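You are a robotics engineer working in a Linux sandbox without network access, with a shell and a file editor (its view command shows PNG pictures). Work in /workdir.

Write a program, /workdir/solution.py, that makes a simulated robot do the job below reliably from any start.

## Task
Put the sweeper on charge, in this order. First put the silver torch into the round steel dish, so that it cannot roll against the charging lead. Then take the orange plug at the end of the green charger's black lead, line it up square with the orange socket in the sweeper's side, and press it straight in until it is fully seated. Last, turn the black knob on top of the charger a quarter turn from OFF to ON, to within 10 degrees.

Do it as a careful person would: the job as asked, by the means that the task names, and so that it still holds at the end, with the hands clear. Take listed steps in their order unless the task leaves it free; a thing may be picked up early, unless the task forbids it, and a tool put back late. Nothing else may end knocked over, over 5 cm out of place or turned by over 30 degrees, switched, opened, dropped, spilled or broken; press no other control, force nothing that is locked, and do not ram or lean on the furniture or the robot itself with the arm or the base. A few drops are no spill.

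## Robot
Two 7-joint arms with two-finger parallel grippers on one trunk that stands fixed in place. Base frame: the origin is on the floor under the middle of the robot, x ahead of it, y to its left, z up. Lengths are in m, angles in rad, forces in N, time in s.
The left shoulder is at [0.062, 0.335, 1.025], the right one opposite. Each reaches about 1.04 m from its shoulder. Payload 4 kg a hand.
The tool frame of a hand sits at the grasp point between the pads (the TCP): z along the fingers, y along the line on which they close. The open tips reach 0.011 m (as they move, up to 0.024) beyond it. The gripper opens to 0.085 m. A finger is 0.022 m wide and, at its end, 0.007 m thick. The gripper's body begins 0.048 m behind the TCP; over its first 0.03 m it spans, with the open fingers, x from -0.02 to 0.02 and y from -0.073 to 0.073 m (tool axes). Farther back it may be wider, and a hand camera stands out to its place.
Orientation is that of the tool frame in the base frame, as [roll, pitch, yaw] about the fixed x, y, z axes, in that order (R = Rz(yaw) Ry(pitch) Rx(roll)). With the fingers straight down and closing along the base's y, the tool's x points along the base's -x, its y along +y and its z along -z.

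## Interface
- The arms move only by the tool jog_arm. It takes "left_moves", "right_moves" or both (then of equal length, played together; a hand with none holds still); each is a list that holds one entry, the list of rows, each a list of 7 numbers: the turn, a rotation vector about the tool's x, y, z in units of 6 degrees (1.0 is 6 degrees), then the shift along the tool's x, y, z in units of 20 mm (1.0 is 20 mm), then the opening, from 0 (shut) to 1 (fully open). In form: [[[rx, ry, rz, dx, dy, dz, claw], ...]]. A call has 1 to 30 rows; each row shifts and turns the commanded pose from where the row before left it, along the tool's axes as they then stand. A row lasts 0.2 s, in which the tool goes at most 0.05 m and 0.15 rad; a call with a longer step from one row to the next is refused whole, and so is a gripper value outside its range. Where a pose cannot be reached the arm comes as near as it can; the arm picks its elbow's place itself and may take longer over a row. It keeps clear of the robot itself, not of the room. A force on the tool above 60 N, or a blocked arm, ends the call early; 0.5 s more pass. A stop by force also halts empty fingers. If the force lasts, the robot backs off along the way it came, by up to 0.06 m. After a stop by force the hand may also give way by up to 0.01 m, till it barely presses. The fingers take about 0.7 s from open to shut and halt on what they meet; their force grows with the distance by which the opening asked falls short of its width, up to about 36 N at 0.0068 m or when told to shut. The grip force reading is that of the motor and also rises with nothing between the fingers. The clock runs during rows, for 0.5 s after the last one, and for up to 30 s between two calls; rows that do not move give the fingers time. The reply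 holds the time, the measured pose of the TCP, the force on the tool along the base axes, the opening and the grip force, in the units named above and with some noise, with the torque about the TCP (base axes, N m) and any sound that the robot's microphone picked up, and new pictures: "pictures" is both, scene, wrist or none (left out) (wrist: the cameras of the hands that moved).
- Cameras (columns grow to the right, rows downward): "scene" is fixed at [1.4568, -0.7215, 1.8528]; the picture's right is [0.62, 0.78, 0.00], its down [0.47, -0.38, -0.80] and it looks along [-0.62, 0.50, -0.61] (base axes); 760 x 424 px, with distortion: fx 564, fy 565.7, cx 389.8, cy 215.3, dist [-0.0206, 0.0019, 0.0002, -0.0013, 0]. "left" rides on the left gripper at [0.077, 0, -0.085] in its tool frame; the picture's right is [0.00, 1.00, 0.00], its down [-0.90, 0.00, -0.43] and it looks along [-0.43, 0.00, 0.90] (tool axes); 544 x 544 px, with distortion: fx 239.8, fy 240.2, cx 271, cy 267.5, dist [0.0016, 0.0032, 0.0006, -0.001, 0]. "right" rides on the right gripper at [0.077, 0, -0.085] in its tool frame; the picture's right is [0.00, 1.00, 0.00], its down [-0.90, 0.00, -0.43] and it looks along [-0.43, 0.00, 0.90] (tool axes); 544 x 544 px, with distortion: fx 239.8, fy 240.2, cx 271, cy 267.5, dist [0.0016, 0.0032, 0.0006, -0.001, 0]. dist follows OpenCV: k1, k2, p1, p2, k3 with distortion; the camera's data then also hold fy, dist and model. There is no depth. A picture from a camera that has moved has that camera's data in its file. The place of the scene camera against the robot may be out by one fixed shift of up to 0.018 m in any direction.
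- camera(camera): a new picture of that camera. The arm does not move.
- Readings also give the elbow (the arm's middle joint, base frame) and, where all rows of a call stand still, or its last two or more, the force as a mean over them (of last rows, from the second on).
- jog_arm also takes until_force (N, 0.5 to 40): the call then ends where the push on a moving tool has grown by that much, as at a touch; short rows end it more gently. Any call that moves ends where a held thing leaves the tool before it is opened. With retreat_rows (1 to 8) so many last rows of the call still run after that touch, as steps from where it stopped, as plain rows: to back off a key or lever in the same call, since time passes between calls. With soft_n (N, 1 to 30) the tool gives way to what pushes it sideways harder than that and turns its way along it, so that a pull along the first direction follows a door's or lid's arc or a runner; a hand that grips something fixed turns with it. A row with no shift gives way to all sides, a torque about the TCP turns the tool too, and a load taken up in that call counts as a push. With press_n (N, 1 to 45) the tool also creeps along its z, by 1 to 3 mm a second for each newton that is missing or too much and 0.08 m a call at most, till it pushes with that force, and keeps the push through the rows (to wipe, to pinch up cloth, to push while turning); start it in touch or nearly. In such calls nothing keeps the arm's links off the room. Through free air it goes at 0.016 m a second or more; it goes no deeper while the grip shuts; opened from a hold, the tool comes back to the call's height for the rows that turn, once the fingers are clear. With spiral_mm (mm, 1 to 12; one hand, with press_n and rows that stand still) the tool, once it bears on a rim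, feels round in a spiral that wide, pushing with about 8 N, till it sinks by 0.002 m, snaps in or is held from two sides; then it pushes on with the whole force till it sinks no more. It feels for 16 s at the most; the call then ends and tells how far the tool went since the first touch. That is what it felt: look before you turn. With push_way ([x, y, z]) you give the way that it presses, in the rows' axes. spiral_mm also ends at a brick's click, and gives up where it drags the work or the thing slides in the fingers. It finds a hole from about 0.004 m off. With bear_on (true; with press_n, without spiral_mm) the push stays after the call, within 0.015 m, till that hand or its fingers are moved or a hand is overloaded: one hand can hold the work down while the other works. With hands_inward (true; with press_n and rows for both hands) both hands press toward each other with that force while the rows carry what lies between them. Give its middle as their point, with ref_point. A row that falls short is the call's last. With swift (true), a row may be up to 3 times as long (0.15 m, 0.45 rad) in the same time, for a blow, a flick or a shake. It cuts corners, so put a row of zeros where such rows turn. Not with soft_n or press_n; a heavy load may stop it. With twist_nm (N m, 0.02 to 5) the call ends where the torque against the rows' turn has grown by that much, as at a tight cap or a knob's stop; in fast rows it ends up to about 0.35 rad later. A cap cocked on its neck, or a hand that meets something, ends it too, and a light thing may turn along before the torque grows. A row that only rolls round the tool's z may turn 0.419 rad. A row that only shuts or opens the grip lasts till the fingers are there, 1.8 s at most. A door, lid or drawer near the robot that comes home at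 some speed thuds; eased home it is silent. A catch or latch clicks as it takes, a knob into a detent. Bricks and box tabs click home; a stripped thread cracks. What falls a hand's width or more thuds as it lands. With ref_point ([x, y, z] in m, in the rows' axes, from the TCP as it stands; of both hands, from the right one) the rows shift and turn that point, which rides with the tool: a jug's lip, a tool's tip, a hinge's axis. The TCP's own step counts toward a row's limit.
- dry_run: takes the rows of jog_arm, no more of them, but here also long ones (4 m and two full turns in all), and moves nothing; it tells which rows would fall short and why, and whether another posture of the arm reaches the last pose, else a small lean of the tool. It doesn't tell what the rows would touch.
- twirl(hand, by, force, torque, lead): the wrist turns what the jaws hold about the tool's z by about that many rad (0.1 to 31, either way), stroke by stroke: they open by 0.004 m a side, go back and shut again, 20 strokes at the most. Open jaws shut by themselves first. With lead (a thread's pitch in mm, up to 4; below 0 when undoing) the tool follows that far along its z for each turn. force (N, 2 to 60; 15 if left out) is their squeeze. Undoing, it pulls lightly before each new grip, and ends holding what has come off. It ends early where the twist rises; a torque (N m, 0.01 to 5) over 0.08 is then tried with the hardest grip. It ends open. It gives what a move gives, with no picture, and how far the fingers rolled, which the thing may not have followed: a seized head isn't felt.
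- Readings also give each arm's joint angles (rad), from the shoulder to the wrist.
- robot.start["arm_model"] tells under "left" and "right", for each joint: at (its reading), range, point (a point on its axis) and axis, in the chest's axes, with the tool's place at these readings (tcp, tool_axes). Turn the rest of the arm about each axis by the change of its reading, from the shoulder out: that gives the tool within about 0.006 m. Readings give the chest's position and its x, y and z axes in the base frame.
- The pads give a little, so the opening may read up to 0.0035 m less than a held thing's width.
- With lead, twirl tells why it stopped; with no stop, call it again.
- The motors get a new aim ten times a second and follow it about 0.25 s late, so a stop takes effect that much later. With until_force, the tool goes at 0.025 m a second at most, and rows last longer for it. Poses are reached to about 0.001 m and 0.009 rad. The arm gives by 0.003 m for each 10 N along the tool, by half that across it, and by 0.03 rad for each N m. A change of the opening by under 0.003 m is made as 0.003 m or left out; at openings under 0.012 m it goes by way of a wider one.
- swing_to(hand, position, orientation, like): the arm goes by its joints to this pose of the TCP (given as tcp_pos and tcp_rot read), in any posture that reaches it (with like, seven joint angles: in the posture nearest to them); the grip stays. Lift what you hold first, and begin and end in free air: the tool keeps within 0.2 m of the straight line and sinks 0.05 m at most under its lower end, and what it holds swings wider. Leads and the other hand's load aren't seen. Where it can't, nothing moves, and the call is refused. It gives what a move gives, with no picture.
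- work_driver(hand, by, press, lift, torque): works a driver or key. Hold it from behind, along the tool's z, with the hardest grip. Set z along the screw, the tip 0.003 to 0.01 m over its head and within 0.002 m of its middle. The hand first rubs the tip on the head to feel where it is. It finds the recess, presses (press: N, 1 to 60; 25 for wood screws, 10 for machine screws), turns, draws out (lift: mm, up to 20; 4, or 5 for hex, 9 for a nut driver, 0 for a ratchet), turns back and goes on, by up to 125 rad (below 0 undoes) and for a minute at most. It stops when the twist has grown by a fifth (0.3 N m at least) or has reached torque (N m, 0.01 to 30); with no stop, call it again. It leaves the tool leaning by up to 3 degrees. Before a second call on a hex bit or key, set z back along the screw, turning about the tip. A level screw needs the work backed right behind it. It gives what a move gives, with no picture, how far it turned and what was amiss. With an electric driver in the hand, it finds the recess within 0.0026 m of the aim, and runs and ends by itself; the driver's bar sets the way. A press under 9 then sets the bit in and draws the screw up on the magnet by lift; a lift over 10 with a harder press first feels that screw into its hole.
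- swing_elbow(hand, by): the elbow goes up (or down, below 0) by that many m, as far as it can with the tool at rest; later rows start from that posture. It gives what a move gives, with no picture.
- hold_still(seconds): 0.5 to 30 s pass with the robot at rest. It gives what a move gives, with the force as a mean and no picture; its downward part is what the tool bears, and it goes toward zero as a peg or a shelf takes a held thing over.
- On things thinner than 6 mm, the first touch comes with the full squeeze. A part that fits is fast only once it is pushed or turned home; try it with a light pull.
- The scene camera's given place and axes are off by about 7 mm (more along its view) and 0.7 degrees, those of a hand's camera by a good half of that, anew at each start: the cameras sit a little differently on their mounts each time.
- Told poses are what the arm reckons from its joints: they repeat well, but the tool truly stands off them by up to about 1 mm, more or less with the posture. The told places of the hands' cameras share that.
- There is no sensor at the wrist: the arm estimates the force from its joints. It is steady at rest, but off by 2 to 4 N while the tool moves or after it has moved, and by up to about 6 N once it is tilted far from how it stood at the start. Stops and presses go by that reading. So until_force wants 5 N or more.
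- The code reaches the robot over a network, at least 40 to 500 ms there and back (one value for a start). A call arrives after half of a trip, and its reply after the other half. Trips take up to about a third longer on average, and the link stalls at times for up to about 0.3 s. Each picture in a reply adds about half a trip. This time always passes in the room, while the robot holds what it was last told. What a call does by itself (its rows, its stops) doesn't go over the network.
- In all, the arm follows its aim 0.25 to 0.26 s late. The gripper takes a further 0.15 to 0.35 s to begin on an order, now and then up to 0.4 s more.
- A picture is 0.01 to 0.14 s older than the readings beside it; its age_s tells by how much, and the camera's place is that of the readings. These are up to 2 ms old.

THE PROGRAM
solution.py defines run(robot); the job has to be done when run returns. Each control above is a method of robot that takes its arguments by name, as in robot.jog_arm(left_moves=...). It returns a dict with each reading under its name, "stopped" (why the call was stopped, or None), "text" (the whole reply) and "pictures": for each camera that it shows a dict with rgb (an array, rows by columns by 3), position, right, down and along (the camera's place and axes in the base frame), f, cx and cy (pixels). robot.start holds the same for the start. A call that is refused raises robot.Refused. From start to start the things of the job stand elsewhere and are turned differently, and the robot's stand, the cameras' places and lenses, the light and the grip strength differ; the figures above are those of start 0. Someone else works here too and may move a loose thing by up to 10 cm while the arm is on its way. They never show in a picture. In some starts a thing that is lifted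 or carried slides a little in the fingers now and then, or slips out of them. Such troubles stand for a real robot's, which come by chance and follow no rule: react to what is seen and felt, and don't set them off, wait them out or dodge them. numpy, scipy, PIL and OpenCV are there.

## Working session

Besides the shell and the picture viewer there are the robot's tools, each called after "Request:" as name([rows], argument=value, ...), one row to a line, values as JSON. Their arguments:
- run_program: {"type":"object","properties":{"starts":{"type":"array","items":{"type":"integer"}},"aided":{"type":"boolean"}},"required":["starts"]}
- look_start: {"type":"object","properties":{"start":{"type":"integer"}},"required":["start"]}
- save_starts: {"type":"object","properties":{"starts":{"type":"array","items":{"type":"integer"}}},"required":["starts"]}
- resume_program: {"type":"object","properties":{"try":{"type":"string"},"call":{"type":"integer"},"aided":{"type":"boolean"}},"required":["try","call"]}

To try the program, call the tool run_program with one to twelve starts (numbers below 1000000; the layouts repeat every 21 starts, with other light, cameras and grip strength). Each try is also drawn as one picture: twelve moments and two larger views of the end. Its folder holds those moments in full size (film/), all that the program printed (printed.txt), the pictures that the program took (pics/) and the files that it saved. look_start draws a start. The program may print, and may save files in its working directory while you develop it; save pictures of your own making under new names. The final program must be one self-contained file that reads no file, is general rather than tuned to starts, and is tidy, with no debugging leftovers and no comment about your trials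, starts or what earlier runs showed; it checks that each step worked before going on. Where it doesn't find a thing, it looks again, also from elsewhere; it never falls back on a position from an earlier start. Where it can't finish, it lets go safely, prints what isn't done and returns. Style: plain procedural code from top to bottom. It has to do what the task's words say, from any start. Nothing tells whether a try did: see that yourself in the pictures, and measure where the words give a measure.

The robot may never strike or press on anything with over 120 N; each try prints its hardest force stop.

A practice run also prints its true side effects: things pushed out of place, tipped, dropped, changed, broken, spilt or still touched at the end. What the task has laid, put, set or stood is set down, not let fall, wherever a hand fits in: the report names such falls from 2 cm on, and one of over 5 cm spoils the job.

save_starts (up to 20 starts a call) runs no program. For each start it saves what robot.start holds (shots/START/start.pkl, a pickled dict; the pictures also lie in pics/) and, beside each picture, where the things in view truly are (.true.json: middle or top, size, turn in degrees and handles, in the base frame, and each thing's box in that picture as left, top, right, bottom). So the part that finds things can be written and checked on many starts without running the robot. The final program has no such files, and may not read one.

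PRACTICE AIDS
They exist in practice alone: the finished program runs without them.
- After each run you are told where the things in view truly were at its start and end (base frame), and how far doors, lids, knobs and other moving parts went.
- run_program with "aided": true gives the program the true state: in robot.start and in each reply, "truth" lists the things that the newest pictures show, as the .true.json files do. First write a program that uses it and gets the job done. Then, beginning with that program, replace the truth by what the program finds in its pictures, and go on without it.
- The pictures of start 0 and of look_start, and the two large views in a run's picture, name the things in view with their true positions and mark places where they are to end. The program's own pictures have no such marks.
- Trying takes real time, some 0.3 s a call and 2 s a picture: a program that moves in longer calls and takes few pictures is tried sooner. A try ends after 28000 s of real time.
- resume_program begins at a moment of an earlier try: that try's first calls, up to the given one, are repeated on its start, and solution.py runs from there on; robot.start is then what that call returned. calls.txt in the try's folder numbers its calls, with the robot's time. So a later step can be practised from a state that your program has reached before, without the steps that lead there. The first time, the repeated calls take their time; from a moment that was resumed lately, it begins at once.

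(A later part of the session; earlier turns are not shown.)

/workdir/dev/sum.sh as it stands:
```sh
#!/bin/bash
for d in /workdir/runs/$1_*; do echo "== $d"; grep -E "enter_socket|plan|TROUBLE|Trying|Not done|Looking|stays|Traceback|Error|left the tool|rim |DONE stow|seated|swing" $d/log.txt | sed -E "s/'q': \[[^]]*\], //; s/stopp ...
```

```bash
cd /workdir/runs/025_start43; sed -E "s/'q': \[[^]]*\], //; s/stopped in row/row/" log.txt | cut -c1-230 | head -90
```

```text
  49.5 snap 2 left look_at ('mount', array([0.0037, 0.0009, 0.0013]), 0.95)
       see dish left 0.86 [0.9573 0.056  0.942 ] 0 err [-2.7  0.  21. ]
       see torch left 0.77 [ 0.9006 -0.0053  0.919 ] -40 err [-5.4  1.7  0. ] yaw 2.4 tilt 72
  49.5 plan None
  49.5 snap 3 scene stow_torch
  49.5 plan None
  49.5 plan {'hand': 'left', 'score': -9.23, 'shove': [-0.07, 0.04, 6.02, 0.79, 1.57]}
  54.3 snap 4 left shove_torch
       see torch left 0.83 [ 0.8981 -0.0052  0.9181] -39 err [-7.9  1.8 -0.9] yaw 3.4 tilt 72
  63.3   jog left 11 {'until_force': 7} [0.8486 0.0695 0.9287] F [-2.2 -0.5  0.5] w 0.0 None []
  68.4   jog left 22 {'until_force': 9} [0.8078 0.0189 0.9312] F [-1.2  0.1 -0.3] w 0.0 None []
  76.5 snap 5 left look_at ('mount', array([0.0037, 0.0009, 0.0013]), 0.95)
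       see dish left 0.93 [0.9571 0.0564 0.942 ] 0 err [-2.9  0.4 21. ]
       see torch left 0.85 [ 0.8888 -0.0254  0.919 ] -12 err [-5.2 -2.4  0. ] yaw 3.1 tilt 72
  76.5 plan {'hand': 'left', 'score': 0.02, 'grip': [-0.05, 0.84, 0.01, 1.0], 'skew': 0.0, 'roll': 0.0, 'into_dish': True}
  83.5 snap 6 left take
       see torch left 0.83 [ 0.8888 -0.0216  0.919 ] -11 err [-5.2  1.4  0. ] yaw 3.8 tilt 72
  87.7 snap 7 left take
       see torch left 0.81 [ 0.8895 -0.0229  0.919 ] -11 err [-4.5  0.1  0. ] yaw 3.7 tilt 72
  92.3   jog left 11 {'until_force': 9} [ 0.8394 -0.0124  0.9287] F [-2.  -0.8  0.8] w 0.0564 None []
  95.6 took torch 0.03 [ 0.8399 -0.0132  0.9293]
  99.9 snap 8 left lay_torch
      TRUE torch {'centre': [0.93, 0.065, 0.955], 'yaw': -14.0, 'tilt': 86, 'foot_top_z': [0.898, 1.013], '_n': 8} tcp [0.88   0.0702 0.9891]
       rim (array([0.9571, 0.0564, 0.942 ]), 0.0) clear 0.89
       rim (array([0.9938, 0.1435, 0.942 ]), np.float32(0.66803473)) clear 1.00
       see dish left 0.88 [0.9938 0.1435 0.942 ] 0 err [-2.2 -1.5 21. ]
 102.5 snap 9 left lay_torch
      TRUE torch {'centre': [0.965, 0.146, 0.955], 'yaw': -4.0, 'tilt': 85, 'foot_top_z': [0.897, 1.013], '_n': 9} tcp [0.915  0.1427 0.9888]
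       rim (array([0.9938, 0.1435, 0.942 ]), 0.0) clear 0.89
       rim (array([1.0178, 0.2335, 0.942 ]), np.float32(0.7113317)) clear 1.00
       see dish left 0.86 [1.0178 0.2335 0.942 ] 0 err [-2.2 -1.5 21. ]
Trying again, since the left arm has no free way from where it stands.
 111.3   jog left 19 {'until_force': 6} [ 0.8393 -0.0136  0.9316] F [-3.8 -0.7  0. ] w 0.0284 None []
 117.2   jog left 6 {'until_force': 15} [ 0.7891 -0.0034  0.9918] F [-2.9 -1.  -0.8] w 0.05 None []
 124.3 snap 10 left look_at ('mount', array([0.0037, 0.0009, 0.0013]), 0.95)
       see dish left 1.03 [1.0175 0.2329 0.942 ] 0 err [-2.5 -2.1 21. ]
       see torch left 0.96 [ 0.8894 -0.017   0.919 ] -10 err [-5.6 -2.   2. ] yaw 3.0 tilt 108
 124.3 plan None
 124.3 snap 11 scene stow_torch
 124.3 plan {'hand': 'left', 'score': -1.77, 'grip': [0.01, 0.84, 0.01, 1.0], 'skew': 0.0, 'roll': 0.0, 'into_dish': False}
 133.5 snap 12 left take
       see torch left 0.93 [ 0.8894 -0.0151  0.919 ] -10 err [-5.6 -0.1  2. ] yaw 3.4 tilt 108
 137.7 snap 13 left take
       see torch left 0.87 [ 0.8871 -0.0168  0.919 ] -11 err [-7.9 -1.8  2. ] yaw 2.3 tilt 108
 142.3   jog left 11 {'until_force': 9} [ 0.8916 -0.0164  0.9317] F [-2.4 -1.8  0.2] w 0.056 None []
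 146.3 took torch 0.03 [ 0.8914 -0.017   0.9322]
 151.2   jog left 4 {'until_force': 7} [ 0.8932 -0.0182  0.9379] F [-1.8 -1.6 -0.1] w 0.03 None []
 153.5   jog left 8 {'until_force': 5} [ 0.895  -0.0181  0.9307] F [-1.7 -1.3  3.4] w 0.03 None []
 163.5 snap 14 left look_at ('mount', array([0.0037, 0.0009, 0.0013]), 0.95)
       see dish left 1.00 [1.0174 0.2325 0.942 ] 0 err [-2.6 -2.5 21. ]
       see torch left 0.96 [ 0.8926 -0.0177  0.919 ] -15 err [-6.4 -1.7  2. ] yaw 2.3 tilt 108
 163.5 plan None
 163.5 snap 15 scene stow_torch
 163.5 plan {'hand': 'left', 'score': -1.75, 'grip': [0.01, 0.84, 0.01, 1.0], 'skew': 0.0, 'roll': 0.0, 'into_dish': False}
 172.6 snap 16 left take
       see torch left 0.92 [ 0.8924 -0.0185  0.919 ] -15 err [-6.6 -2.5  2. ] yaw 2.0 tilt 108
 176.8 snap 17 left take
       see torch left 0.86 [ 0.8908 -0.0181  0.919 ] -15 err [-8.2 -2.1  2. ] yaw 2.3 tilt 108
 181.6   jog left 11 {'until_force': 9} [ 0.8964 -0.0198  0.9339] F [-1.3 -1.  -0.1] w 0.056 None []
 185.7 took torch 0.03 [ 0.8963 -0.0198  0.9338]
 190.8   jog left 4 {'until_force': 7} [ 0.8986 -0.0182  0.9399] F [-2.4 -0.6 -2.5] w 0.03 None []
 193.3   jog left 9 {'until_force': 5} [ 0.898  -0.0192  0.933 ] F [-2.4 -0.8  0.8] w 0.03 row 8 (left hand): the force on the tool changed by as much as was asked; the commanded pose now li []
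 203.7 snap 18 left look_at ('mount', array([0.0037, 0.0009, 0.0013]), 0.95)
       see dish left 1.03 [1.0175 0.233  0.942 ] 0 err [-2.5 -2.  21. ]
       see torch left 0.94 [ 0.8945 -0.0185  0.919 ] -15 err [-5.5 -2.5  2. ] yaw 3.3 tilt 108
 203.7 plan None
 203.7 snap 19 scene stow_torch
 203.7 plan {'hand': 'left', 'score': -1.55, 'grip': [0.01, 0.84, 0.01, 1.0], 'skew': 0.0, 'roll': 0.0, 'into_dish': False}
 212.9 snap 20 left take
       see torch left 0.90 [ 0.8954 -0.0166  0.919 ] -15 err [-4.6 -0.6  2. ] yaw 3.3 tilt 108
 217.2 snap 21 left take
       see torch left 0.85 [ 0.8926 -0.0178  0.919 ] -16 err [-7.4 -1.8  2. ] yaw 2.3 tilt 108
 221.8   jog left 11 {'until_force': 9} [ 0.8979 -0.0197  0.9323] F [-2.  -1.2  1. ] w 0.0564 None []
 225.0 took torch 0.03 [ 0.8979 -0.0193  0.9315]
 228.8   jog left 4 {'until_force': 7} [ 0.899 -0.02   0.938] F [-1.7 -0.5 -2.3] w 0.03 None []
 231.2   jog left 8 {'until_force': 5} [ 0.8995 -0.0202  0.9313] F [-0.6 -0.2  1.7] w 0.03 None []
 241.0 snap 22 left look_at ('mount', array([0.0037, 0.0009, 0.0013]), 0.95)
       see dish left 1.02 [1.0175 0.2328 0.942 ] 0 err [-2.5 -2.2 21. ]
       see torch left 0.95 [ 0.8963 -0.0197  0.919 ] -14 err [-5.7 -2.7  2. ] yaw 3.1 tilt 108
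 241.0 plan None
 241.0 snap 23 scene stow_torch
 241.0 plan {'hand': 'left', 'score': -1.56, 'grip': [0.01, 0.84, 0.01, 1.0], 'skew': 0.0, 'roll': 0.0, 'into_dish': False}
 249.9 snap 24 left take
       see torch left 0.93 [ 0.8965 -0.0175  0.919 ] -14 err [-5.5 -0.5  2. ] yaw 3.5 tilt 108
 254.2 snap 25 left take
       see torch left 0.86 [ 0.8945 -0.0189  0.919 ] -15 err [-7.5 -1.9  2. ] yaw 2.3 tilt 108
 258.9   jog left 11 {'until_force': 9} [ 0.9003 -0.019   0.9322] F [-1.7 -0.7  1.1] w 0.0564 None []
 262.2 took torch 0.03 [ 0.9    -0.019   0.9327]
 266.2   jog left 4 {'until_force': 7} [ 0.9017 -0.0212  0.9388] F [-1.6 -1.  -3.3] w 0.03 None []
 268.4   jog left 9 {'until_force': 5} [ 0.9015 -0.0215  0.9325] F [ 0.  -1.   1.2] w 0.03 row 7 (left hand): the force on the tool changed by as much as was asked; the commanded pose now li []
```

View /workdir/runs/025_start43/film.png

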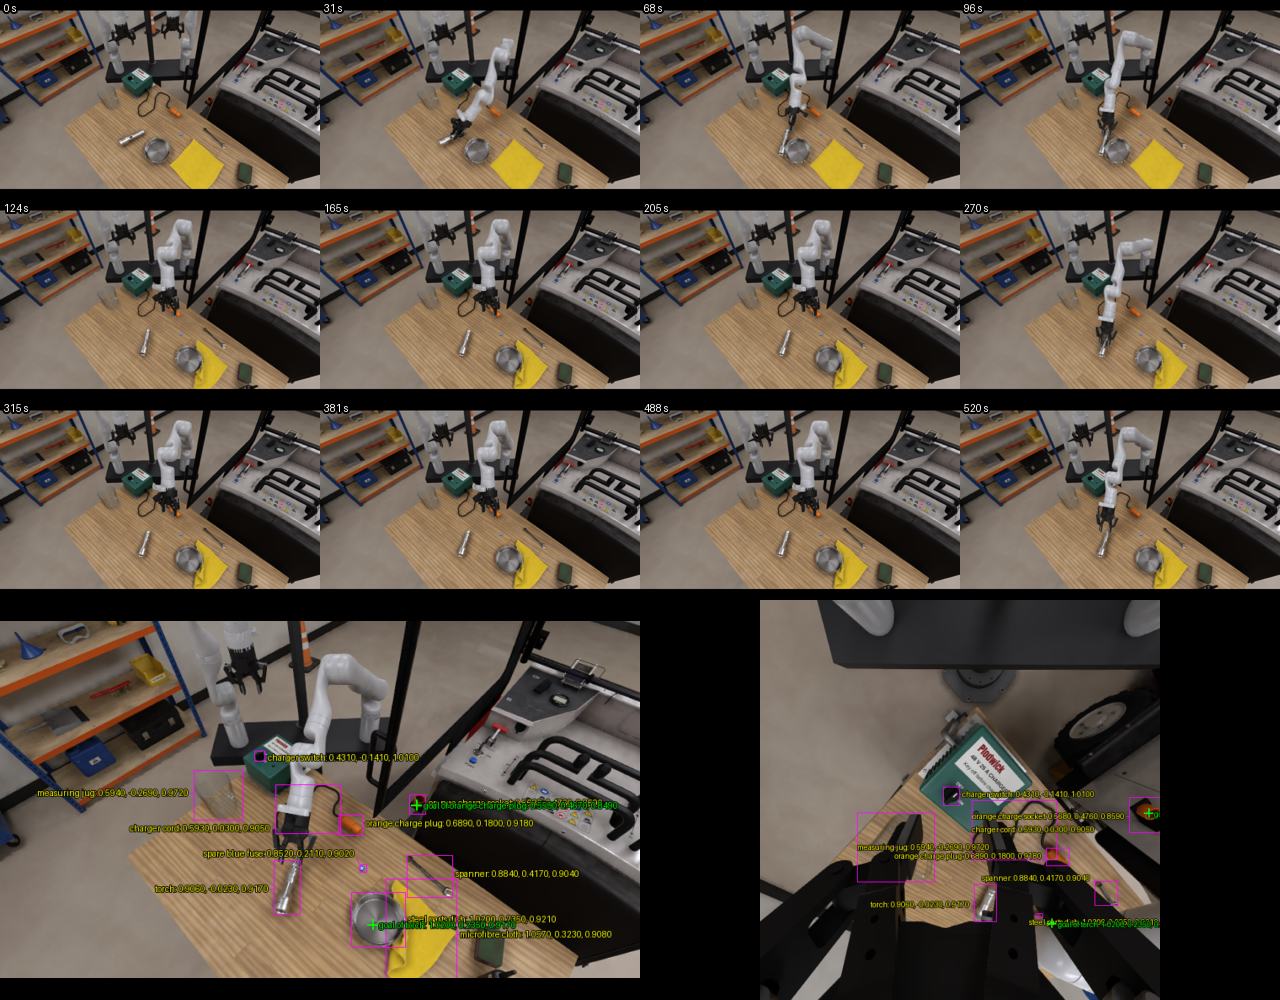

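```bash
cd /workdir/runs; for d in 01[3-9]_* 02*; do [ -f $d/log.txt ] && awk -v d=$d '/ plan \{.*into_dish.: True/{match($0,/.grip.: \[[^]]*\]/); g=substr($0,RSTART+8,RLENGTH-8)} /TRUE torch/{match($0,/foot_top_z.: \[[^]]*\]/); f=substr($0,RSTART+13,RLENGTH-13); match($0,/tcp.*/); if (f!="") print d,g,f,substr($0,RSTART)}' $d/log.txt; done | cut -c1-110; cat /workdir/dev/mont.py | head -20
```

```text
016_start15 [-0.03, 0.84, 0.01, 1.0] [0.949, 1.012] tcp [ 0.8877 -0.0382  0.995 ]
016_start16 [0.01, -0.7, 0.01, -1.0] [0.945, 1.041] tcp [0.95   0.0005 1.0013]
016_start17 [-0.03, 0.84, 0.01, 1.0] [0.951, 1.006] tcp [0.8789 0.0407 0.9897]
016_start18 [0.01, 0.52, 0.01, 1.0] [0.952, 1.004] tcp [0.7496 0.6539 0.9901]
016_start19 [-0.05, 0.93, 0.01, 1.0] [0.946, 1.015] tcp [ 0.9175 -0.0375  0.9888]
016_start20 [-0.05, 0.93, 0.01, 1.0] [0.95, 1.005] tcp [ 0.891  -0.0033  0.988 ]
016_start21 [-0.05, 0.93, 0.01, 1.0] [0.943, 1.01] tcp [0.8885 0.0119 0.9882]
016_start21 [-0.05, 0.93, 0.01, 1.0] [0.943, 1.009] tcp [0.893  0.0154 0.9884]
016_start22 [-0.05, 0.84, 0.01, 1.0] [0.943, 1.015] tcp [0.8861 0.0761 0.9895]
017_start14 [0.01, -0.84, 0.01, -1.0] [0.949, 1.043] tcp [0.9446 0.0086 1.0087]
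017_start18 [0.01, 0.52, 0.01, 1.0] [0.952, 1.006] tcp [0.7502 0.6524 0.9916]
017_start23 [0.01, 0.26, 0.01, 1.0] [0.951, 1.004] tcp [0.641  0.6413 0.9892]
017_start24 [-0.03, 0.84, 0.01, 1.0] [0.948, 1.008] tcp [ 0.8719 -0.0164  0.9883]
017_start24 [-0.03, 0.84, 0.01, 1.0] [0.948, 1.009] tcp [ 0.8734 -0.011   0.9893]
017_start25 [-0.05, 0.93, 0.01, 1.0] [0.942, 1.015] tcp [ 0.918  -0.0709  0.9871]
017_start26 [-0.03, 0.84, 0.01, 1.0] [0.939, 1.014] tcp [ 0.8986 -0.0366  0.9898]
017_start27 [0.01, -0.26, 0.01, -1.0] [0.953, 1.036] tcp [0.643  0.7416 1.0043]
017_start28 [-0.05, 0.93, 0.01, 1.0] [0.941, 1.014] tcp [ 0.9309 -0.0624  0.9894]
017_start29 [0.01, -0.84, 0.01, -1.0] [0.949, 1.043] tcp [0.9692 0.0608 1.0065]
017_start30 [-0.03, 0.84, 0.01, 1.0] [0.934, 1.018] tcp [0.8936 0.0807 0.9887]
017_start30 [-0.03, 0.84, 0.01, 1.0] [0.935, 1.019] tcp [0.8966 0.0854 0.9894]
017_start31 [0.01, -0.26, 0.01, -1.0] [0.951, 1.036] tcp [0.6223 0.6444 1.0051]
017_start39 [0.01, 0.52, 0.01, 1.0] [0.951, 1.007] tcp [0.7547 0.6509 0.9915]
018_start10 [0.01, -0.26, 0.01, -1.0] [0.946, 1.033] tcp [0.6247 0.6415 1.0034]
018_start13 [-0.05, 0.84, 0.01, 1.0] [0.951, 1.005] tcp [ 0.8433 -0.0267  0.9891]
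018_start2 [-0.01, 0.26, 0.01, 1.0] [0.942, 1.011] tcp [0.6268 0.6335 0.9902]
018_start6 [-0.05, -0.52, 0.01, -1.0] [0.946, 1.046] tcp [0.6777 0.7849 1.017 ]
018_start8 [-0.01, -0.84, 0.01, -1.0] [0.95, 1.03] tcp [0.9881 0.0624 1.0049]
019_start1 [-0.05, 0.93, 0.01, 1.0] [0.942, 1.012] tcp [0.8842 0.0825 0.9882]
019_start15 [-0.03, 0.84, 0.01, 1.0] [0.946, 1.013] tcp [ 0.8849 -0.0371  0.9899]
019_start17 [-0.05, 0.93, 0.01, 1.0] [0.951, 1.006] tcp [0.8606 0.0464 0.9885]
019_start20 [-0.03, 0.84, 0.01, 1.0] [0.95, 1.011] tcp [ 0.916  -0.0481  0.9884]
019_start4 [-0.05, 0.93, 0.01, 1.0] [0.948, 1.005] tcp [ 0.9173 -0.0698  0.9882]
019_start9 [-0.05, 0.93, 0.01, 1.0] [0.945, 1.007] tcp [0.8747 0.0626 0.9859]
020_start1 [-0.01, 0.84, 0.01, 1.0] [0.948, 1.008] tcp [0.8971 0.1116 0.989 ]
020_start1 [-0.01, 0.84, 0.01, 1.0] [0.947, 1.008] tcp [0.9216 0.0737 0.9896]
020_start15 [-0.03, 0.84, 0.01, 1.0] [0.945, 1.009] tcp [ 0.8843 -0.0369  0.9926]
020_start17 [-0.03, 0.84, 0.01, 1.0] [0.952, 1.006] tcp [0.8787 0.0416 0.9882]
020_start20 [-0.03, 0.84, 0.01, 1.0] [0.928, 1.02] tcp [ 0.9115 -0.0276  0.9882]
020_start9 [-0.01, 0.84, 0.01, 1.0] [0.952, 1.006] tcp [0.8446 0.0178 0.9884]
020_start9 [-0.01, 0.84, 0.01, 1.0] [0.952, 1.006] tcp [0.9136 0.0805 0.9889]
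024_start43 [-0.03, 0.84, 0.01, 1.0] [0.93, 1.022] tcp [0.9047 0.0809 0.9884]
025_start43 [-0.05, 0.84, 0.01, 1.0] [0.898, 1.013] tcp [0.88   0.0702 0.9891]
025_start43 [-0.05, 0.84, 0.01, 1.0] [0.897, 1.013] tcp [0.915  0.1427 0.9888]
import sys, cv2, numpy as np
def mont(ims, cols, out):
    h=max(i.shape[0] for i in ims); w=max(i.shape[1] for i in ims)
    rows=(len(ims)+cols-1)//cols
    M=np.zeros((rows*h,cols*w,3),np.uint8)
    for k,i in enumerate(ims):
        M[(k//cols)*h:(k//cols)*h+i.shape[0],(k%cols)*w:(k%cols)*w+i.shape[1]]=i
    cv2.imwrite(out,M)
if __name__=='__main__':
    out=sys.argv[1]; cols=int(sys.argv[2])
    ims=[]
    for f in sys.argv[3:]:
        i=cv2.imread(f); cv2.putText(i,f[-32:],(5,15),0,0.5,(0,255,255),1); ims.append(i)
    mont(ims,cols,out)
```

```bash
cd /workdir/dev; sed -n 1,316p p2_vision.py
```

```text
# ---------------------------------------------------------------- pictures

def ramp(x, low, high):
    return np.clip((x - low) / (high - low), 0, 1)


def eye_of(view):
    return view["position"] + view["axes"] @ now["mount"][view["camera"]]


def project(view, points):
    local = (points - eye_of(view)) @ view["axes"]
    x, y = np.moveaxis(np.clip(local[..., :2] / np.maximum(local[..., 2:], 1e-3), -2.5, 2.5), -1, 0)
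    (k1, k2, p1, p2, k3), r2 = view["dist"], x * x + y * y
    bend = 1 + r2 * (k1 + r2 * (k2 + r2 * k3))
    bent = [x * bend + 2 * p1 * x * y + p2 * (r2 + 2 * x * x), y * bend + 2 * p2 * x * y + p1 * (r2 + 2 * y * y)]
    return np.stack(bent, -1) * view["focal"] + view["centre"]


def values_at(image, pixels):
    return ndimage.map_coordinates(image, [pixels[..., 1], pixels[..., 0]], order=1)


def corners(xs, ys, zs):
    return np.column_stack(combinations(xs, ys, zs))


def blank_out(mask, pixels):
    cv2.fillConvexPoly(mask, cv2.convexHull(pixels.astype(np.int32)), 0)


def unhidden(view):
    """1 where a picture shows the room, 0 where the robot stands in the way."""
    clear = np.ones(view["light"].shape, np.float32)
    for hand in HANDS:
        place, rot = pose(hand)
        middles, radii = link_balls(chain(hand, joints(hand))[2])
        middles, width = middles[0], opening(hand)
        if hand != view["camera"]:
            balls = hand_balls(width)
            middles, radii = np.vstack([middles, place + balls[:, :3] @ rot.T]), np.append(radii, balls[:, 3])
        for middle, radius in zip(middles, radii):
            depth = (middle - eye_of(view)) @ view["axes"][:, 2]
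            if depth > 2 * radius:
                x, y = project(view, middle)
                cv2.circle(clear, (int(x), int(y)), int(0.85 * view["focal"][0] * radius / depth), 0, -1)
        tip, half = finger_reach(width), width / 2
        parts = [corners([-0.022, 0.012], [-0.075, 0.075], [-0.075, -0.048])]
        for side in (-1, 1):
            pad = corners([-0.012, 0.012], side * (half + np.array([0, 0.009])), [tip, tip - 0.04])
            joint = corners([-0.018, 0.018], side * (half + np.array([0, 0.026])), [tip - 0.036])
            parts += [pad, np.vstack([joint, corners([-0.02, 0.02], [side * 0.01, side * 0.07], [-0.06])])]
        for part in parts:
            if ((place + part @ rot.T - eye_of(view)) @ view["axes"][:, 2]).min() > 0.01:
                blank_out(clear, project(view, place + part @ rot.T))
    return clear


def as_view(camera, picture):
    """A picture with its camera's data and, for each pixel, how much it looks like each material."""
    rgb = cv2.GaussianBlur(np.asarray(picture["rgb"], np.float32), (0, 0), 0.7)
    red, green, blue = np.moveaxis(rgb + 2, -1, 0)
    view = {"camera": camera, "position": np.array(picture["position"], float), "light": red,
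            "axes": tool_axes(picture["along"], picture["right"]), "dist": picture.get("dist", np.zeros(5)),
            "focal": np.array([picture["f"], picture.get("fy", picture["f"])]),
            "centre": np.array([picture["cx"], picture["cy"]]), "colours": np.array([red, green, blue]),
            "shade": -green, "redness": 250 * (red - green) / (red + 30), "coolness": 250 * (blue - red) / (red + 30)}
    if camera in HANDS and opening(camera) > 0.0845:
        check_mount(view)
    warm, yellow = np.log(red / green), np.log(green / blue)
    clear, lit = unhidden(view), ramp(green, 25, 45)
    woody = (warm > 0.1) & (warm < 0.42) & (yellow > 0.18) & (yellow < 0.65) & (red > 90)
    wood_tone = np.median((warm + yellow)[woody]) if woody.mean() > 0.02 else 0.55
    tone = warm + yellow - wood_tone
    grey = ramp(-tone, 0.14, 0.34) * ramp(tone, -0.95, -0.75) * ramp(warm, -0.22, -0.12)
    orange = ramp(warm, 0.38, 0.52) * ramp(yellow, 0.4, 0.6) * ramp(red, 35, 60)
    green_paint = ramp(-warm, 0.04, 0.16) * ramp(-np.abs(yellow), -0.35, -0.2) * lit
    view.update(clear=clear, orange=orange * clear, green=green_paint * clear, dark=(1 - ramp(green, 35, 65)) * clear,
                white=ramp(red, 100, 150) * ramp(-np.abs(warm) - np.abs(yellow), -0.35, -0.2) * clear,
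                steel=grey * lit * clear, silver=(2 * grey - 1) * ramp(green, 45, 75) * clear,
                wood=ramp(-np.abs(tone), -0.3, -0.18) * ramp(red, 45, 70) * clear)
    return view


def snap(camera):
    return as_view(camera, now["robot"].camera(camera=camera)["pictures"][camera])


# ---------------------------------------------------------------- finding things by their pattern

def pattern_of(name, along, across):
    """What a thing looks like from above: (material, where, weight), in the thing's own frame."""
    ring = np.hypot(along, across)
    if name == "charger":
        top = (np.abs(along + 0.045) < 0.085) & (np.abs(across - 0.025) < 0.075)
        label = (np.abs(along + 0.085) < 0.035) & (np.abs(across - 0.025) < 0.065)
        return [("green", top & ~label & (ring > 0.02), 0.5), ("white", label, 0.4), ("green", label, -0.4),
                ("dark", ring < 0.016, 0.1)]
    if name == "dish":
        return [("steel", ring < DISH_RADIUS - 0.002, 1), ("steel", np.abs(ring - DISH_RADIUS - 0.012) < 0.01, -1)]
    if name == "socket":
        return [("orange", ring < 0.018, 1), ("orange", np.abs(ring - 0.048) < 0.012, -2), ("wood", ring < 0.05, -1)]
    outline = PLUG if name == "plug" else TORCH
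    out = np.maximum(np.abs(across) - np.interp(along, *outline.T), np.abs(along) - outline[-1, 0])
    if name == "plug":
        return [("orange", out < 0, 0.9), ("orange", (out > 0.003) & (out < 0.02), -1),
                ("dark", np.hypot(along + 0.058, 1.5 * across) < 0.012, 0.2)]
    return [("silver", out < -0.003, 0.5), ("silver", (out > 0) & (out < 0.016), -0.5)]


def search(name, view, centre, reach, height, allowed=None):
    """Lay a thing's pattern over the picture in all places and turns: best score, place and bearing."""
    grain, span = {"charger": (0.006, 30), "dish": (0.004, 24)}.get(name, (0.003, 35))
    steps = grain * np.arange(-int(reach / grain) - span, int(reach / grain) + span + 1)
    places = np.stack(np.broadcast_arrays(centre[0] + steps[:, None], centre[1] + steps, height), -1)
    pixels = project(view, places)
    barred = np.linalg.norm((places - centre)[..., :2], axis=-1) > reach
    if allowed:
        barred |= ~allowed(places)
    offsets = grain * np.arange(-span, span + 1)
    layers = {layer: values_at(view[layer], pixels) for layer, _, _ in pattern_of(name, offsets, offsets)}
    best = -np.inf, centre, 0.0
    for angle in np.radians(np.arange(0, 360, 360 if name in ("dish", "socket") else 7.5)):
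        along = np.cos(angle) * offsets[:, None] + np.sin(angle) * offsets
        across = np.cos(angle) * offsets - np.sin(angle) * offsets[:, None]
        kernels = dict.fromkeys(layers, 0)
        for layer, where, weight in pattern_of(name, along, across):
            kernels[layer] = kernels[layer] + np.float32(weight * where / where.sum())
        score = sum(cv2.filter2D(layers[layer], -1, kernels[layer]) for layer in layers) - 9 * barred
        at = np.unravel_index(score.argmax(), score.shape)
        if score[at] > best[0]:
            best = score[at], places[at], angle
    return best


# ---------------------------------------------------------------- measuring things by their edges

def solid(outline):
    """The visible border of a round solid along x: points on it and their direction, clockwise in the picture."""
    def border(to_pixels):
        hulls, points, ways = [], [], []
        for piece in zip(outline, outline[1:]):
            rims = np.vstack([hoop(*rim) for rim in piece])
            pixels = to_pixels(rims).astype(np.float32)
            order = cv2.convexHull(pixels, returnPoints=False)[:, 0]
            hulls.append((rims[order], pixels[order]))
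        for k, (rim, _) in enumerate(hulls):
            on, way = along_lines(rim, np.roll(rim, -1, 0), to_pixels)
            pixels, outward = with_outward(on, way, to_pixels)
            outer = [all(cv2.pointPolygonTest(other, tuple(map(float, pixel)), True) < (-0.25 if j < k else 0)
                         for j, (_, other) in enumerate(hulls) if j != k) for pixel in pixels + 0.2 * outward]
            points.append(on[outer])
            ways.append(way[outer])
        return np.vstack(points), np.vstack(ways)

    return border


def hoop(spot, radius, start=0.0, end=2 * np.pi):
    """A circle round the x axis, or a part of it; angles count from z toward y."""
    angles = np.linspace(start, end, 73)
    return np.column_stack([np.full(73, spot), radius * np.sin(angles), radius * np.cos(angles)])


def with_outward(points, ways, to_pixels):
    """The pixels of points on a border, and the directions in the picture that lead out over it."""
    pixels = to_pixels(points)
    return pixels, unit(to_pixels(points + 1e-4 * ways) - pixels)[:, ::-1] * [1, -1]


def joined(*borders):
    return lambda to_pixels: tuple(np.vstack(parts) for parts in zip(*(border(to_pixels) for border in borders)))


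def along_lines(starts, ends, to_pixels):
    """Points along straight lines, two pixels apart, and the lines' directions."""
    lengths = np.append(0, np.cumsum(np.linalg.norm(to_pixels(ends) - to_pixels(starts), axis=1)))
    at = np.interp(np.arange(1, lengths[-1], max(2, lengths[-1] / 600)), lengths, np.arange(len(lengths)))
    line = np.minimum(at.astype(int), len(starts) - 1)
    return starts[line] + (at - line)[:, None] * (ends - starts)[line], unit(ends - starts)[line]


def lines(*paths):
    """A border made of fixed paths, each clockwise round the thing as the camera sees it."""
    starts, ends = (np.vstack([np.array(path, float)[part] for path in paths]) for part in (np.s_[:-1], np.s_[1:]))
    return lambda to_pixels: along_lines(starts, ends, to_pixels)


def rectangle(x0, x1, y0, y1):
    return [(x0, y0, 0), (x0, y1, 0), (x1, y1, 0), (x1, y0, 0), (x0, y0, 0)]


def circle(radius):
    return radius * level(np.linspace(0, -2 * np.pi, 73))


def edges_near(view, layer, pixels, outward, window):
    """How far out from each pixel the layer falls off (or the colour changes) most steeply, and how steeply."""
    steps = np.arange(-window - 1.5, window + 1.6, 0.5)
    sideways = outward[:, None, None, ::-1] * [1, -1] * np.array([-1, 0, 1])[:, None, None]
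    across = pixels[:, None, None] + sideways + steps[:, None] * outward[:, None, None]
    profiles = np.array([values_at(image, across).mean(1) for image in view[layer].reshape(-1, *view["light"].shape)])
    fall = profiles[..., :-4] - profiles[..., 4:]
    fall = fall[0] if len(fall) == 1 else np.linalg.norm(fall, axis=0)
    peak = 1 + (fall * np.exp(-0.5 * (steps[2:-2] / window) ** 2))[:, 1:-1].argmax(1)
    before, top, after = (fall[np.arange(len(fall)), peak + k] for k in (-1, 0, 1))
    fine = 0.25 * (after - before) / np.maximum(2 * top - before - after, 1e-6)
    inside = (pixels > window + 2).all(1) & (pixels < np.array(view["light"].shape[::-1]) - window - 3).all(1)
    return steps[2:-2][peak] + np.clip(fine, -0.5, 0.5), np.where(inside & (np.abs(fine) < 0.6), np.maximum(top, 0), 0)


def fit_edges(views, layer, border, place, rot, doubt, contrast, windows=(9, 6, 4, 2.5, 2), masked=True):
    """Shift and turn a shape until its border lies on the edges in the pictures.

    `doubt` tells how far the guess may be off: three shifts and three turns in the shape's own axes.
    Gives the pose and the share of the border that was seen in its place.
    """
    change, doubt = np.zeros(6), np.array(doubt) + 1e-7

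    def pixels_of(view, points, change):
        return project(view, place + (change[:3] + points @ turn(change[3:]).T) @ rot.T)

    for window in windows:
        slopes, misses, trust = [], [], []
        for view in views:
            points, ways = border(lambda p: pixels_of(view, p, change))
            pixels, outward = with_outward(points, ways, lambda p: pixels_of(view, p, change))
            miss, strength = edges_near(view, layer, pixels, outward, window)
            shown = values_at(view["clear"], pixels + 3 * outward) > 0.5 if masked else miss < np.inf
            moved = np.array([pixels_of(view, points, change + step) for step in 1e-5 * np.eye(6)])
            slopes.append(np.sum((moved - pixels) * outward, -1).T[shown] * 1e5 * doubt)
            misses.append(miss[shown])
            trust.append(ramp(strength[shown], 0.3 * contrast, contrast))
        slopes, misses, trust = np.vstack(slopes), np.hstack(misses), np.hstack(trust)
        if trust.sum() < 12:
            return place, rot, 0.0
        step, left = np.zeros(6), misses
        for scale in window * np.array([1, 0.6, 0.4, 0.3, 0.2, 0.2]):
            weighted = slopes.T * (0.25 * trust / (1 + (left / scale) ** 2) ** 2)
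            step = np.linalg.solve(weighted @ slopes + np.eye(6), weighted @ misses - change / doubt)
            left = misses - slopes @ step
        change = change + step * doubt
    return place + rot @ change[:3], rot @ turn(change[3:]), np.mean(trust * (np.abs(left) < 1))


def finger_borders():
    """The open fingers' borders as the hand's camera sees them, in the tool frame."""
    right = np.array([[(-0.011, 0.0426, -0.02), (-0.011, 0.0426, 0.002)],
                      [(-0.005, 0.0426, 0.011), (0.005, 0.0426, 0.011)],
                      [(0.0092, 0.0435, 0.0097), (0.0092, 0.049, 0.0097)]])
    return lines(*right, *(right[:, ::-1] * [1, -1, 1]))


def check_mount(view):
    """A camera sits a little off its told place; its own open fingers show by how much."""
    hand = view["camera"]
    now["backlit"][hand] = np.maximum(now["backlit"].get(hand, 0), view["light"])
    plain = dict(view, fingers=-np.minimum(now["backlit"][hand], 130))
    place, rot = pose(hand)
    on, ways = finger_borders()(lambda p: project(view, place + p @ rot.T))
    on, ways = place + on[::2] @ rot.T, ways[::2] @ rot.T
    _, outward = with_outward(on, ways, lambda p: project(view, p))
    steps = np.arange(-0.012, 0.0121, 0.0012)
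    shifts = (corners(steps, steps, 2 * steps[5:-5]) + now["mount"][hand]) @ view["axes"].T
    pixels = project(view, on + shifts[:, None])
    fall = values_at(plain["fingers"], pixels - 2.5 * outward) - values_at(plain["fingers"], pixels + 2.5 * outward)
    guess = place + shifts[np.minimum(fall, 60).sum(1).argmax()]
    seen, _, share = fit_edges([plain], "fingers", finger_borders(), guess, rot, [0.003] * 3 + [0] * 3, 25,
                               (4, 3, 2, 2), masked=False)
    if share > now["mount_share"].get(hand, 0.72):
        now["mount"][hand], now["mount_share"][hand] = now["mount"][hand] - (seen - place) @ view["axes"], share


def frame_of(axis, side=None):
    """Axes of a long thing: x along it, y to its side (level unless given)."""
    side = np.cross(UP, axis) if side is None else side
    return tool_axes(np.cross(axis, side), axis)


def fit_torch(view, middle, rot, doubt):
    """Shift and turn the torch's shape onto the picture; `doubt` frees three of the six ways to move.

    The torch is a mirror: it is silver where it shows the ceiling and brown where it shows the bench.
    Hidden parts count as a middling match.
    """
    spot, angle = combinations(np.arange(-0.081, 0.082, 0.006), np.linspace(0, 2 * np.pi, 24, endpoint=False))
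    radius = np.interp(spot, *TORCH.T)
    out = np.column_stack([(radius - np.interp(spot + 0.001, *TORCH.T)) / 0.001, np.cos(angle), np.sin(angle)])
    skin, normal = np.column_stack([spot, radius[:, None] * out[:, 1:]]), unit(out)
    steps = np.linspace(-1, 1, 9)
    moves = np.zeros((len(steps) ** 3, 6))
    moves[:, np.flatnonzero(doubt)] = corners(steps, steps, steps)
    for scale in (1, 0.4, 0.12):
        eye = (eye_of(view) - middle) @ rot
        to_eye = unit(eye - skin)
        facing = np.sum(to_eye * normal, 1)
        bright = (facing > 0.05) & ((2 * facing[:, None] * normal - to_eye) @ rot[2] > 0)
        border, ways = (x[::4] for x in solid(TORCH)(lambda p: project(view, middle + p @ rot.T)))
        if not len(border):
            return 0.0, 1.0, middle, rot
        outward = unit(np.cross(ways, border - eye))
        points = np.vstack([skin[bright], border + 0.002 * outward, border + 0.008 * outward])
        inside = unit(facing[bright] * radius[bright]) ** 2
        weights = np.append(inside, np.full(2 * len(border), -0.5 / len(border))) / 2
        tries = scale * moves * doubt
        moved = middle + (tries[:, None, :3] + points @ np.swapaxes(turn(tries[:, 3:]), 1, 2)) @ rot.T
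        pixels = project(view, moved)
        scores = values_at(view["silver"], pixels) @ weights - 0.002 * scale * np.abs(moves).sum(1)
        hidden = (1 - values_at(view["clear"], pixels)) @ np.abs(weights)
        best = np.argmax(scores + 0.6 * hidden)
        middle, rot = middle + rot @ tries[best, :3], rot @ turn(tries[best, 3:])
    return scores[best] + 0.6 * hidden[best], hidden[best], middle, rot


# ---------------------------------------------------------------- seeing the things of the job
```

```bash
cd /workdir/dev; sed -n 445,530p p2_vision.py; cd ../runs; f=""; for d in 025_start43 024_start43 020_start20 016_start16 017_start27 018_start6; do n=$(grep -m1 "lay_torch" $d/log.txt | awk '{printf "%02d",$3}'); f="$f $d/s$n.png"; done; python3 ../dev/mont.py /tmp/m.png 3 $f
```

```text
def see_socket(view, centre, reach):
    """Score and middle of the socket's rim, beside the bench."""
    score, place, _ = search("socket", view, centre, reach, SOCKET_RIM_Z - 0.016, lambda points: ~on_bench(points))
    rim, _, share = fit_edges([view], "redness", solid(SOCKET), place + 0.016 * UP, frame_of(UP, level(0.0)),
                              [0.003, 0.02, 0.02, 0, 0, 0], 20)
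    return score - 0.3 * (share < 0.3), rim, UP


def measure_socket(views):
    """The middle of the socket's rim from close by, and the share of its edges that was seen."""
    rot = tool_axes((now["socket"] - eye_of(views[-1])) * [1, 1, 0], UP)
    mouth = lines(hoop(*SOCKET[-1], 0.75 * np.pi, 1.25 * np.pi), hoop(*BORE, -0.6 * np.pi, 0.6 * np.pi))
    doubt = [0.004, 0.008, 0.008, 0, 0, 0]
    rim, _, _ = fit_edges(views, "redness", solid(SOCKET), now["socket"], rot, doubt, 20, (14, 9, 6, 4))
    rim, _, share = fit_edges(views, "colours", joined(solid(SOCKET), mouth), rim, rot, doubt, 20, (3, 2.5, 2, 2))
    return rim, share


def cover(view, outline, middle, rot):
    """Mark a round solid as standing in the way in a picture."""
    points = np.vstack([hoop(1.02 * spot, radius + 0.001) for spot, radius in outline])
    blank_out(view["clear"], project(view, middle + points @ rot.T))


def see_held_plug(view, held):
    """The plug's middle and axis in the tool frame. It can slide and pivot between the pads."""
    place, rot = pose(view["camera"])
    doubt, best = [0.008, 0.002, 0.005, 0, 0.25, 0.02], (None, None, 0)
    with_shoulder = joined(solid(PLUG), lines(hoop(*PLUG[3], 0.68 * np.pi, 1.32 * np.pi)))
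    for slide, pivot in zip(*combinations([0, -0.01, 0.01, -0.02, 0.02], [0, 0.3, -0.3])):
        pivoted = rot @ turn([0, pivot, 0])
        guess = place + pivoted @ (held[0] + slide * held[1]), frame_of(pivoted @ held[1], rot[:, 1])
        middle, frame, _ = fit_edges([view], "redness", solid(PLUG), *guess, doubt, 25, (9, 6, 4, 3))
        fit = fit_edges([view], "colours", with_shoulder, middle, frame, doubt, 15, (3, 2.5, 2, 2))
        best = max(best, fit, key=lambda fit: fit[2])
        if best[2] > 0.75:
            break
    middle, frame, share = best
    if share < 0.5:
        raise Trouble("the plug was not seen between the fingers")
    cover(view, PLUG, middle, frame)
    return (middle - place) @ rot, frame[:, 0] @ rot


def see_plug_in_socket(view):
    """How deep the plug stands in the socket, by a picture from the side; 0 if it does not stand there."""
    upright = tool_axes((now["socket"] - eye_of(view)) * [1, 1, 0], -UP)
    seat = now["socket"] + (PLUG[-1, 0] - SEAT_DEPTH) * UP
    around = dict(view, clear=view["clear"].copy())
    cover(around, PLUG[:4] * [1.2, 1], seat, upright)
    rim, _, share = fit_edges([around], "colours", solid(SOCKET), now["socket"], upright * [-1, -1, 1],
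                              [0.002, 0.002, 0.001, 0, 0, 0], 20, (3, 2, 2))
    seat += rim - now["socket"]
    cover(view, SOCKET, rim, upright * [-1, -1, 1])
    doubt = np.array([0.008, 0.002, 0.001, 0, 0.02, 0.05])
    middle, rot, _ = fit_edges([view], "redness", solid(PLUG[:4]), seat, upright, doubt, 25, (9, 6, 4, 3))
    middle, rot, seen = fit_edges([view], "colours", solid(PLUG[:4]), middle, rot, 0.3 * doubt, 25, (2.5, 2))
    return (rim - middle)[2] + PLUG[-1, 0] if min(share, seen) > 0.4 else 0.0


def see_pointer(view):
    """Measure where the knob is, and give the bearing of its white pointer."""
    score, knob, ahead = see_charger(view, now["knob"], 0.04)
    knob, _, share = fit_edges([view], "shade", solid(KNOB_FOOT), knob, frame_of(UP, ahead), [0, 0.002, 0.002, 0, 0, 0],
                               15, (6, 4, 2.5, 2))
    top, angles = knob + (KNOB_TOP_Z - CHARGER_TOP_Z) * UP, np.radians(np.arange(0, 360, 3.0))
    rays = top + np.arange(0.007, 0.0161, 0.001)[:, None, None] * level(angles)
    on, left, right = (values_at(view["light"], project(view, rays + side * level(angles + np.pi / 2)))
                       for side in (0, 0.003, -0.003))
    rough = turn(UP * angles[(on - np.maximum(left, right)).mean(0).argmax()])
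    _, rot, mark = fit_edges([view], "light", lines(rectangle(0.0055, 0.0175, -0.0013, 0.0013)), top, rough,
                             [0.002, 0.0003, 0, 0, 0, 0.2], 20, (3, 2, 2))
    if score < 0.5 or share < 0.25 or mark < 0.5:
        raise Trouble("the knob was not seen well")
    note_charger(knob, bearing(ahead))
    return bearing(rot[:, 0])


def lamp_is_lit(view):
    """The lamp on the charger's top shines only while it charges."""
    lamp = now["knob"] + turn(UP * now["angle"]) @ [-0.0047, 0.0694, 0.002]
    middle, paint = (values_at(view["colours"][1], project(view, lamp + circle(r))).mean() for r in (0.002, 0.015))
    return middle > paint + 25
```

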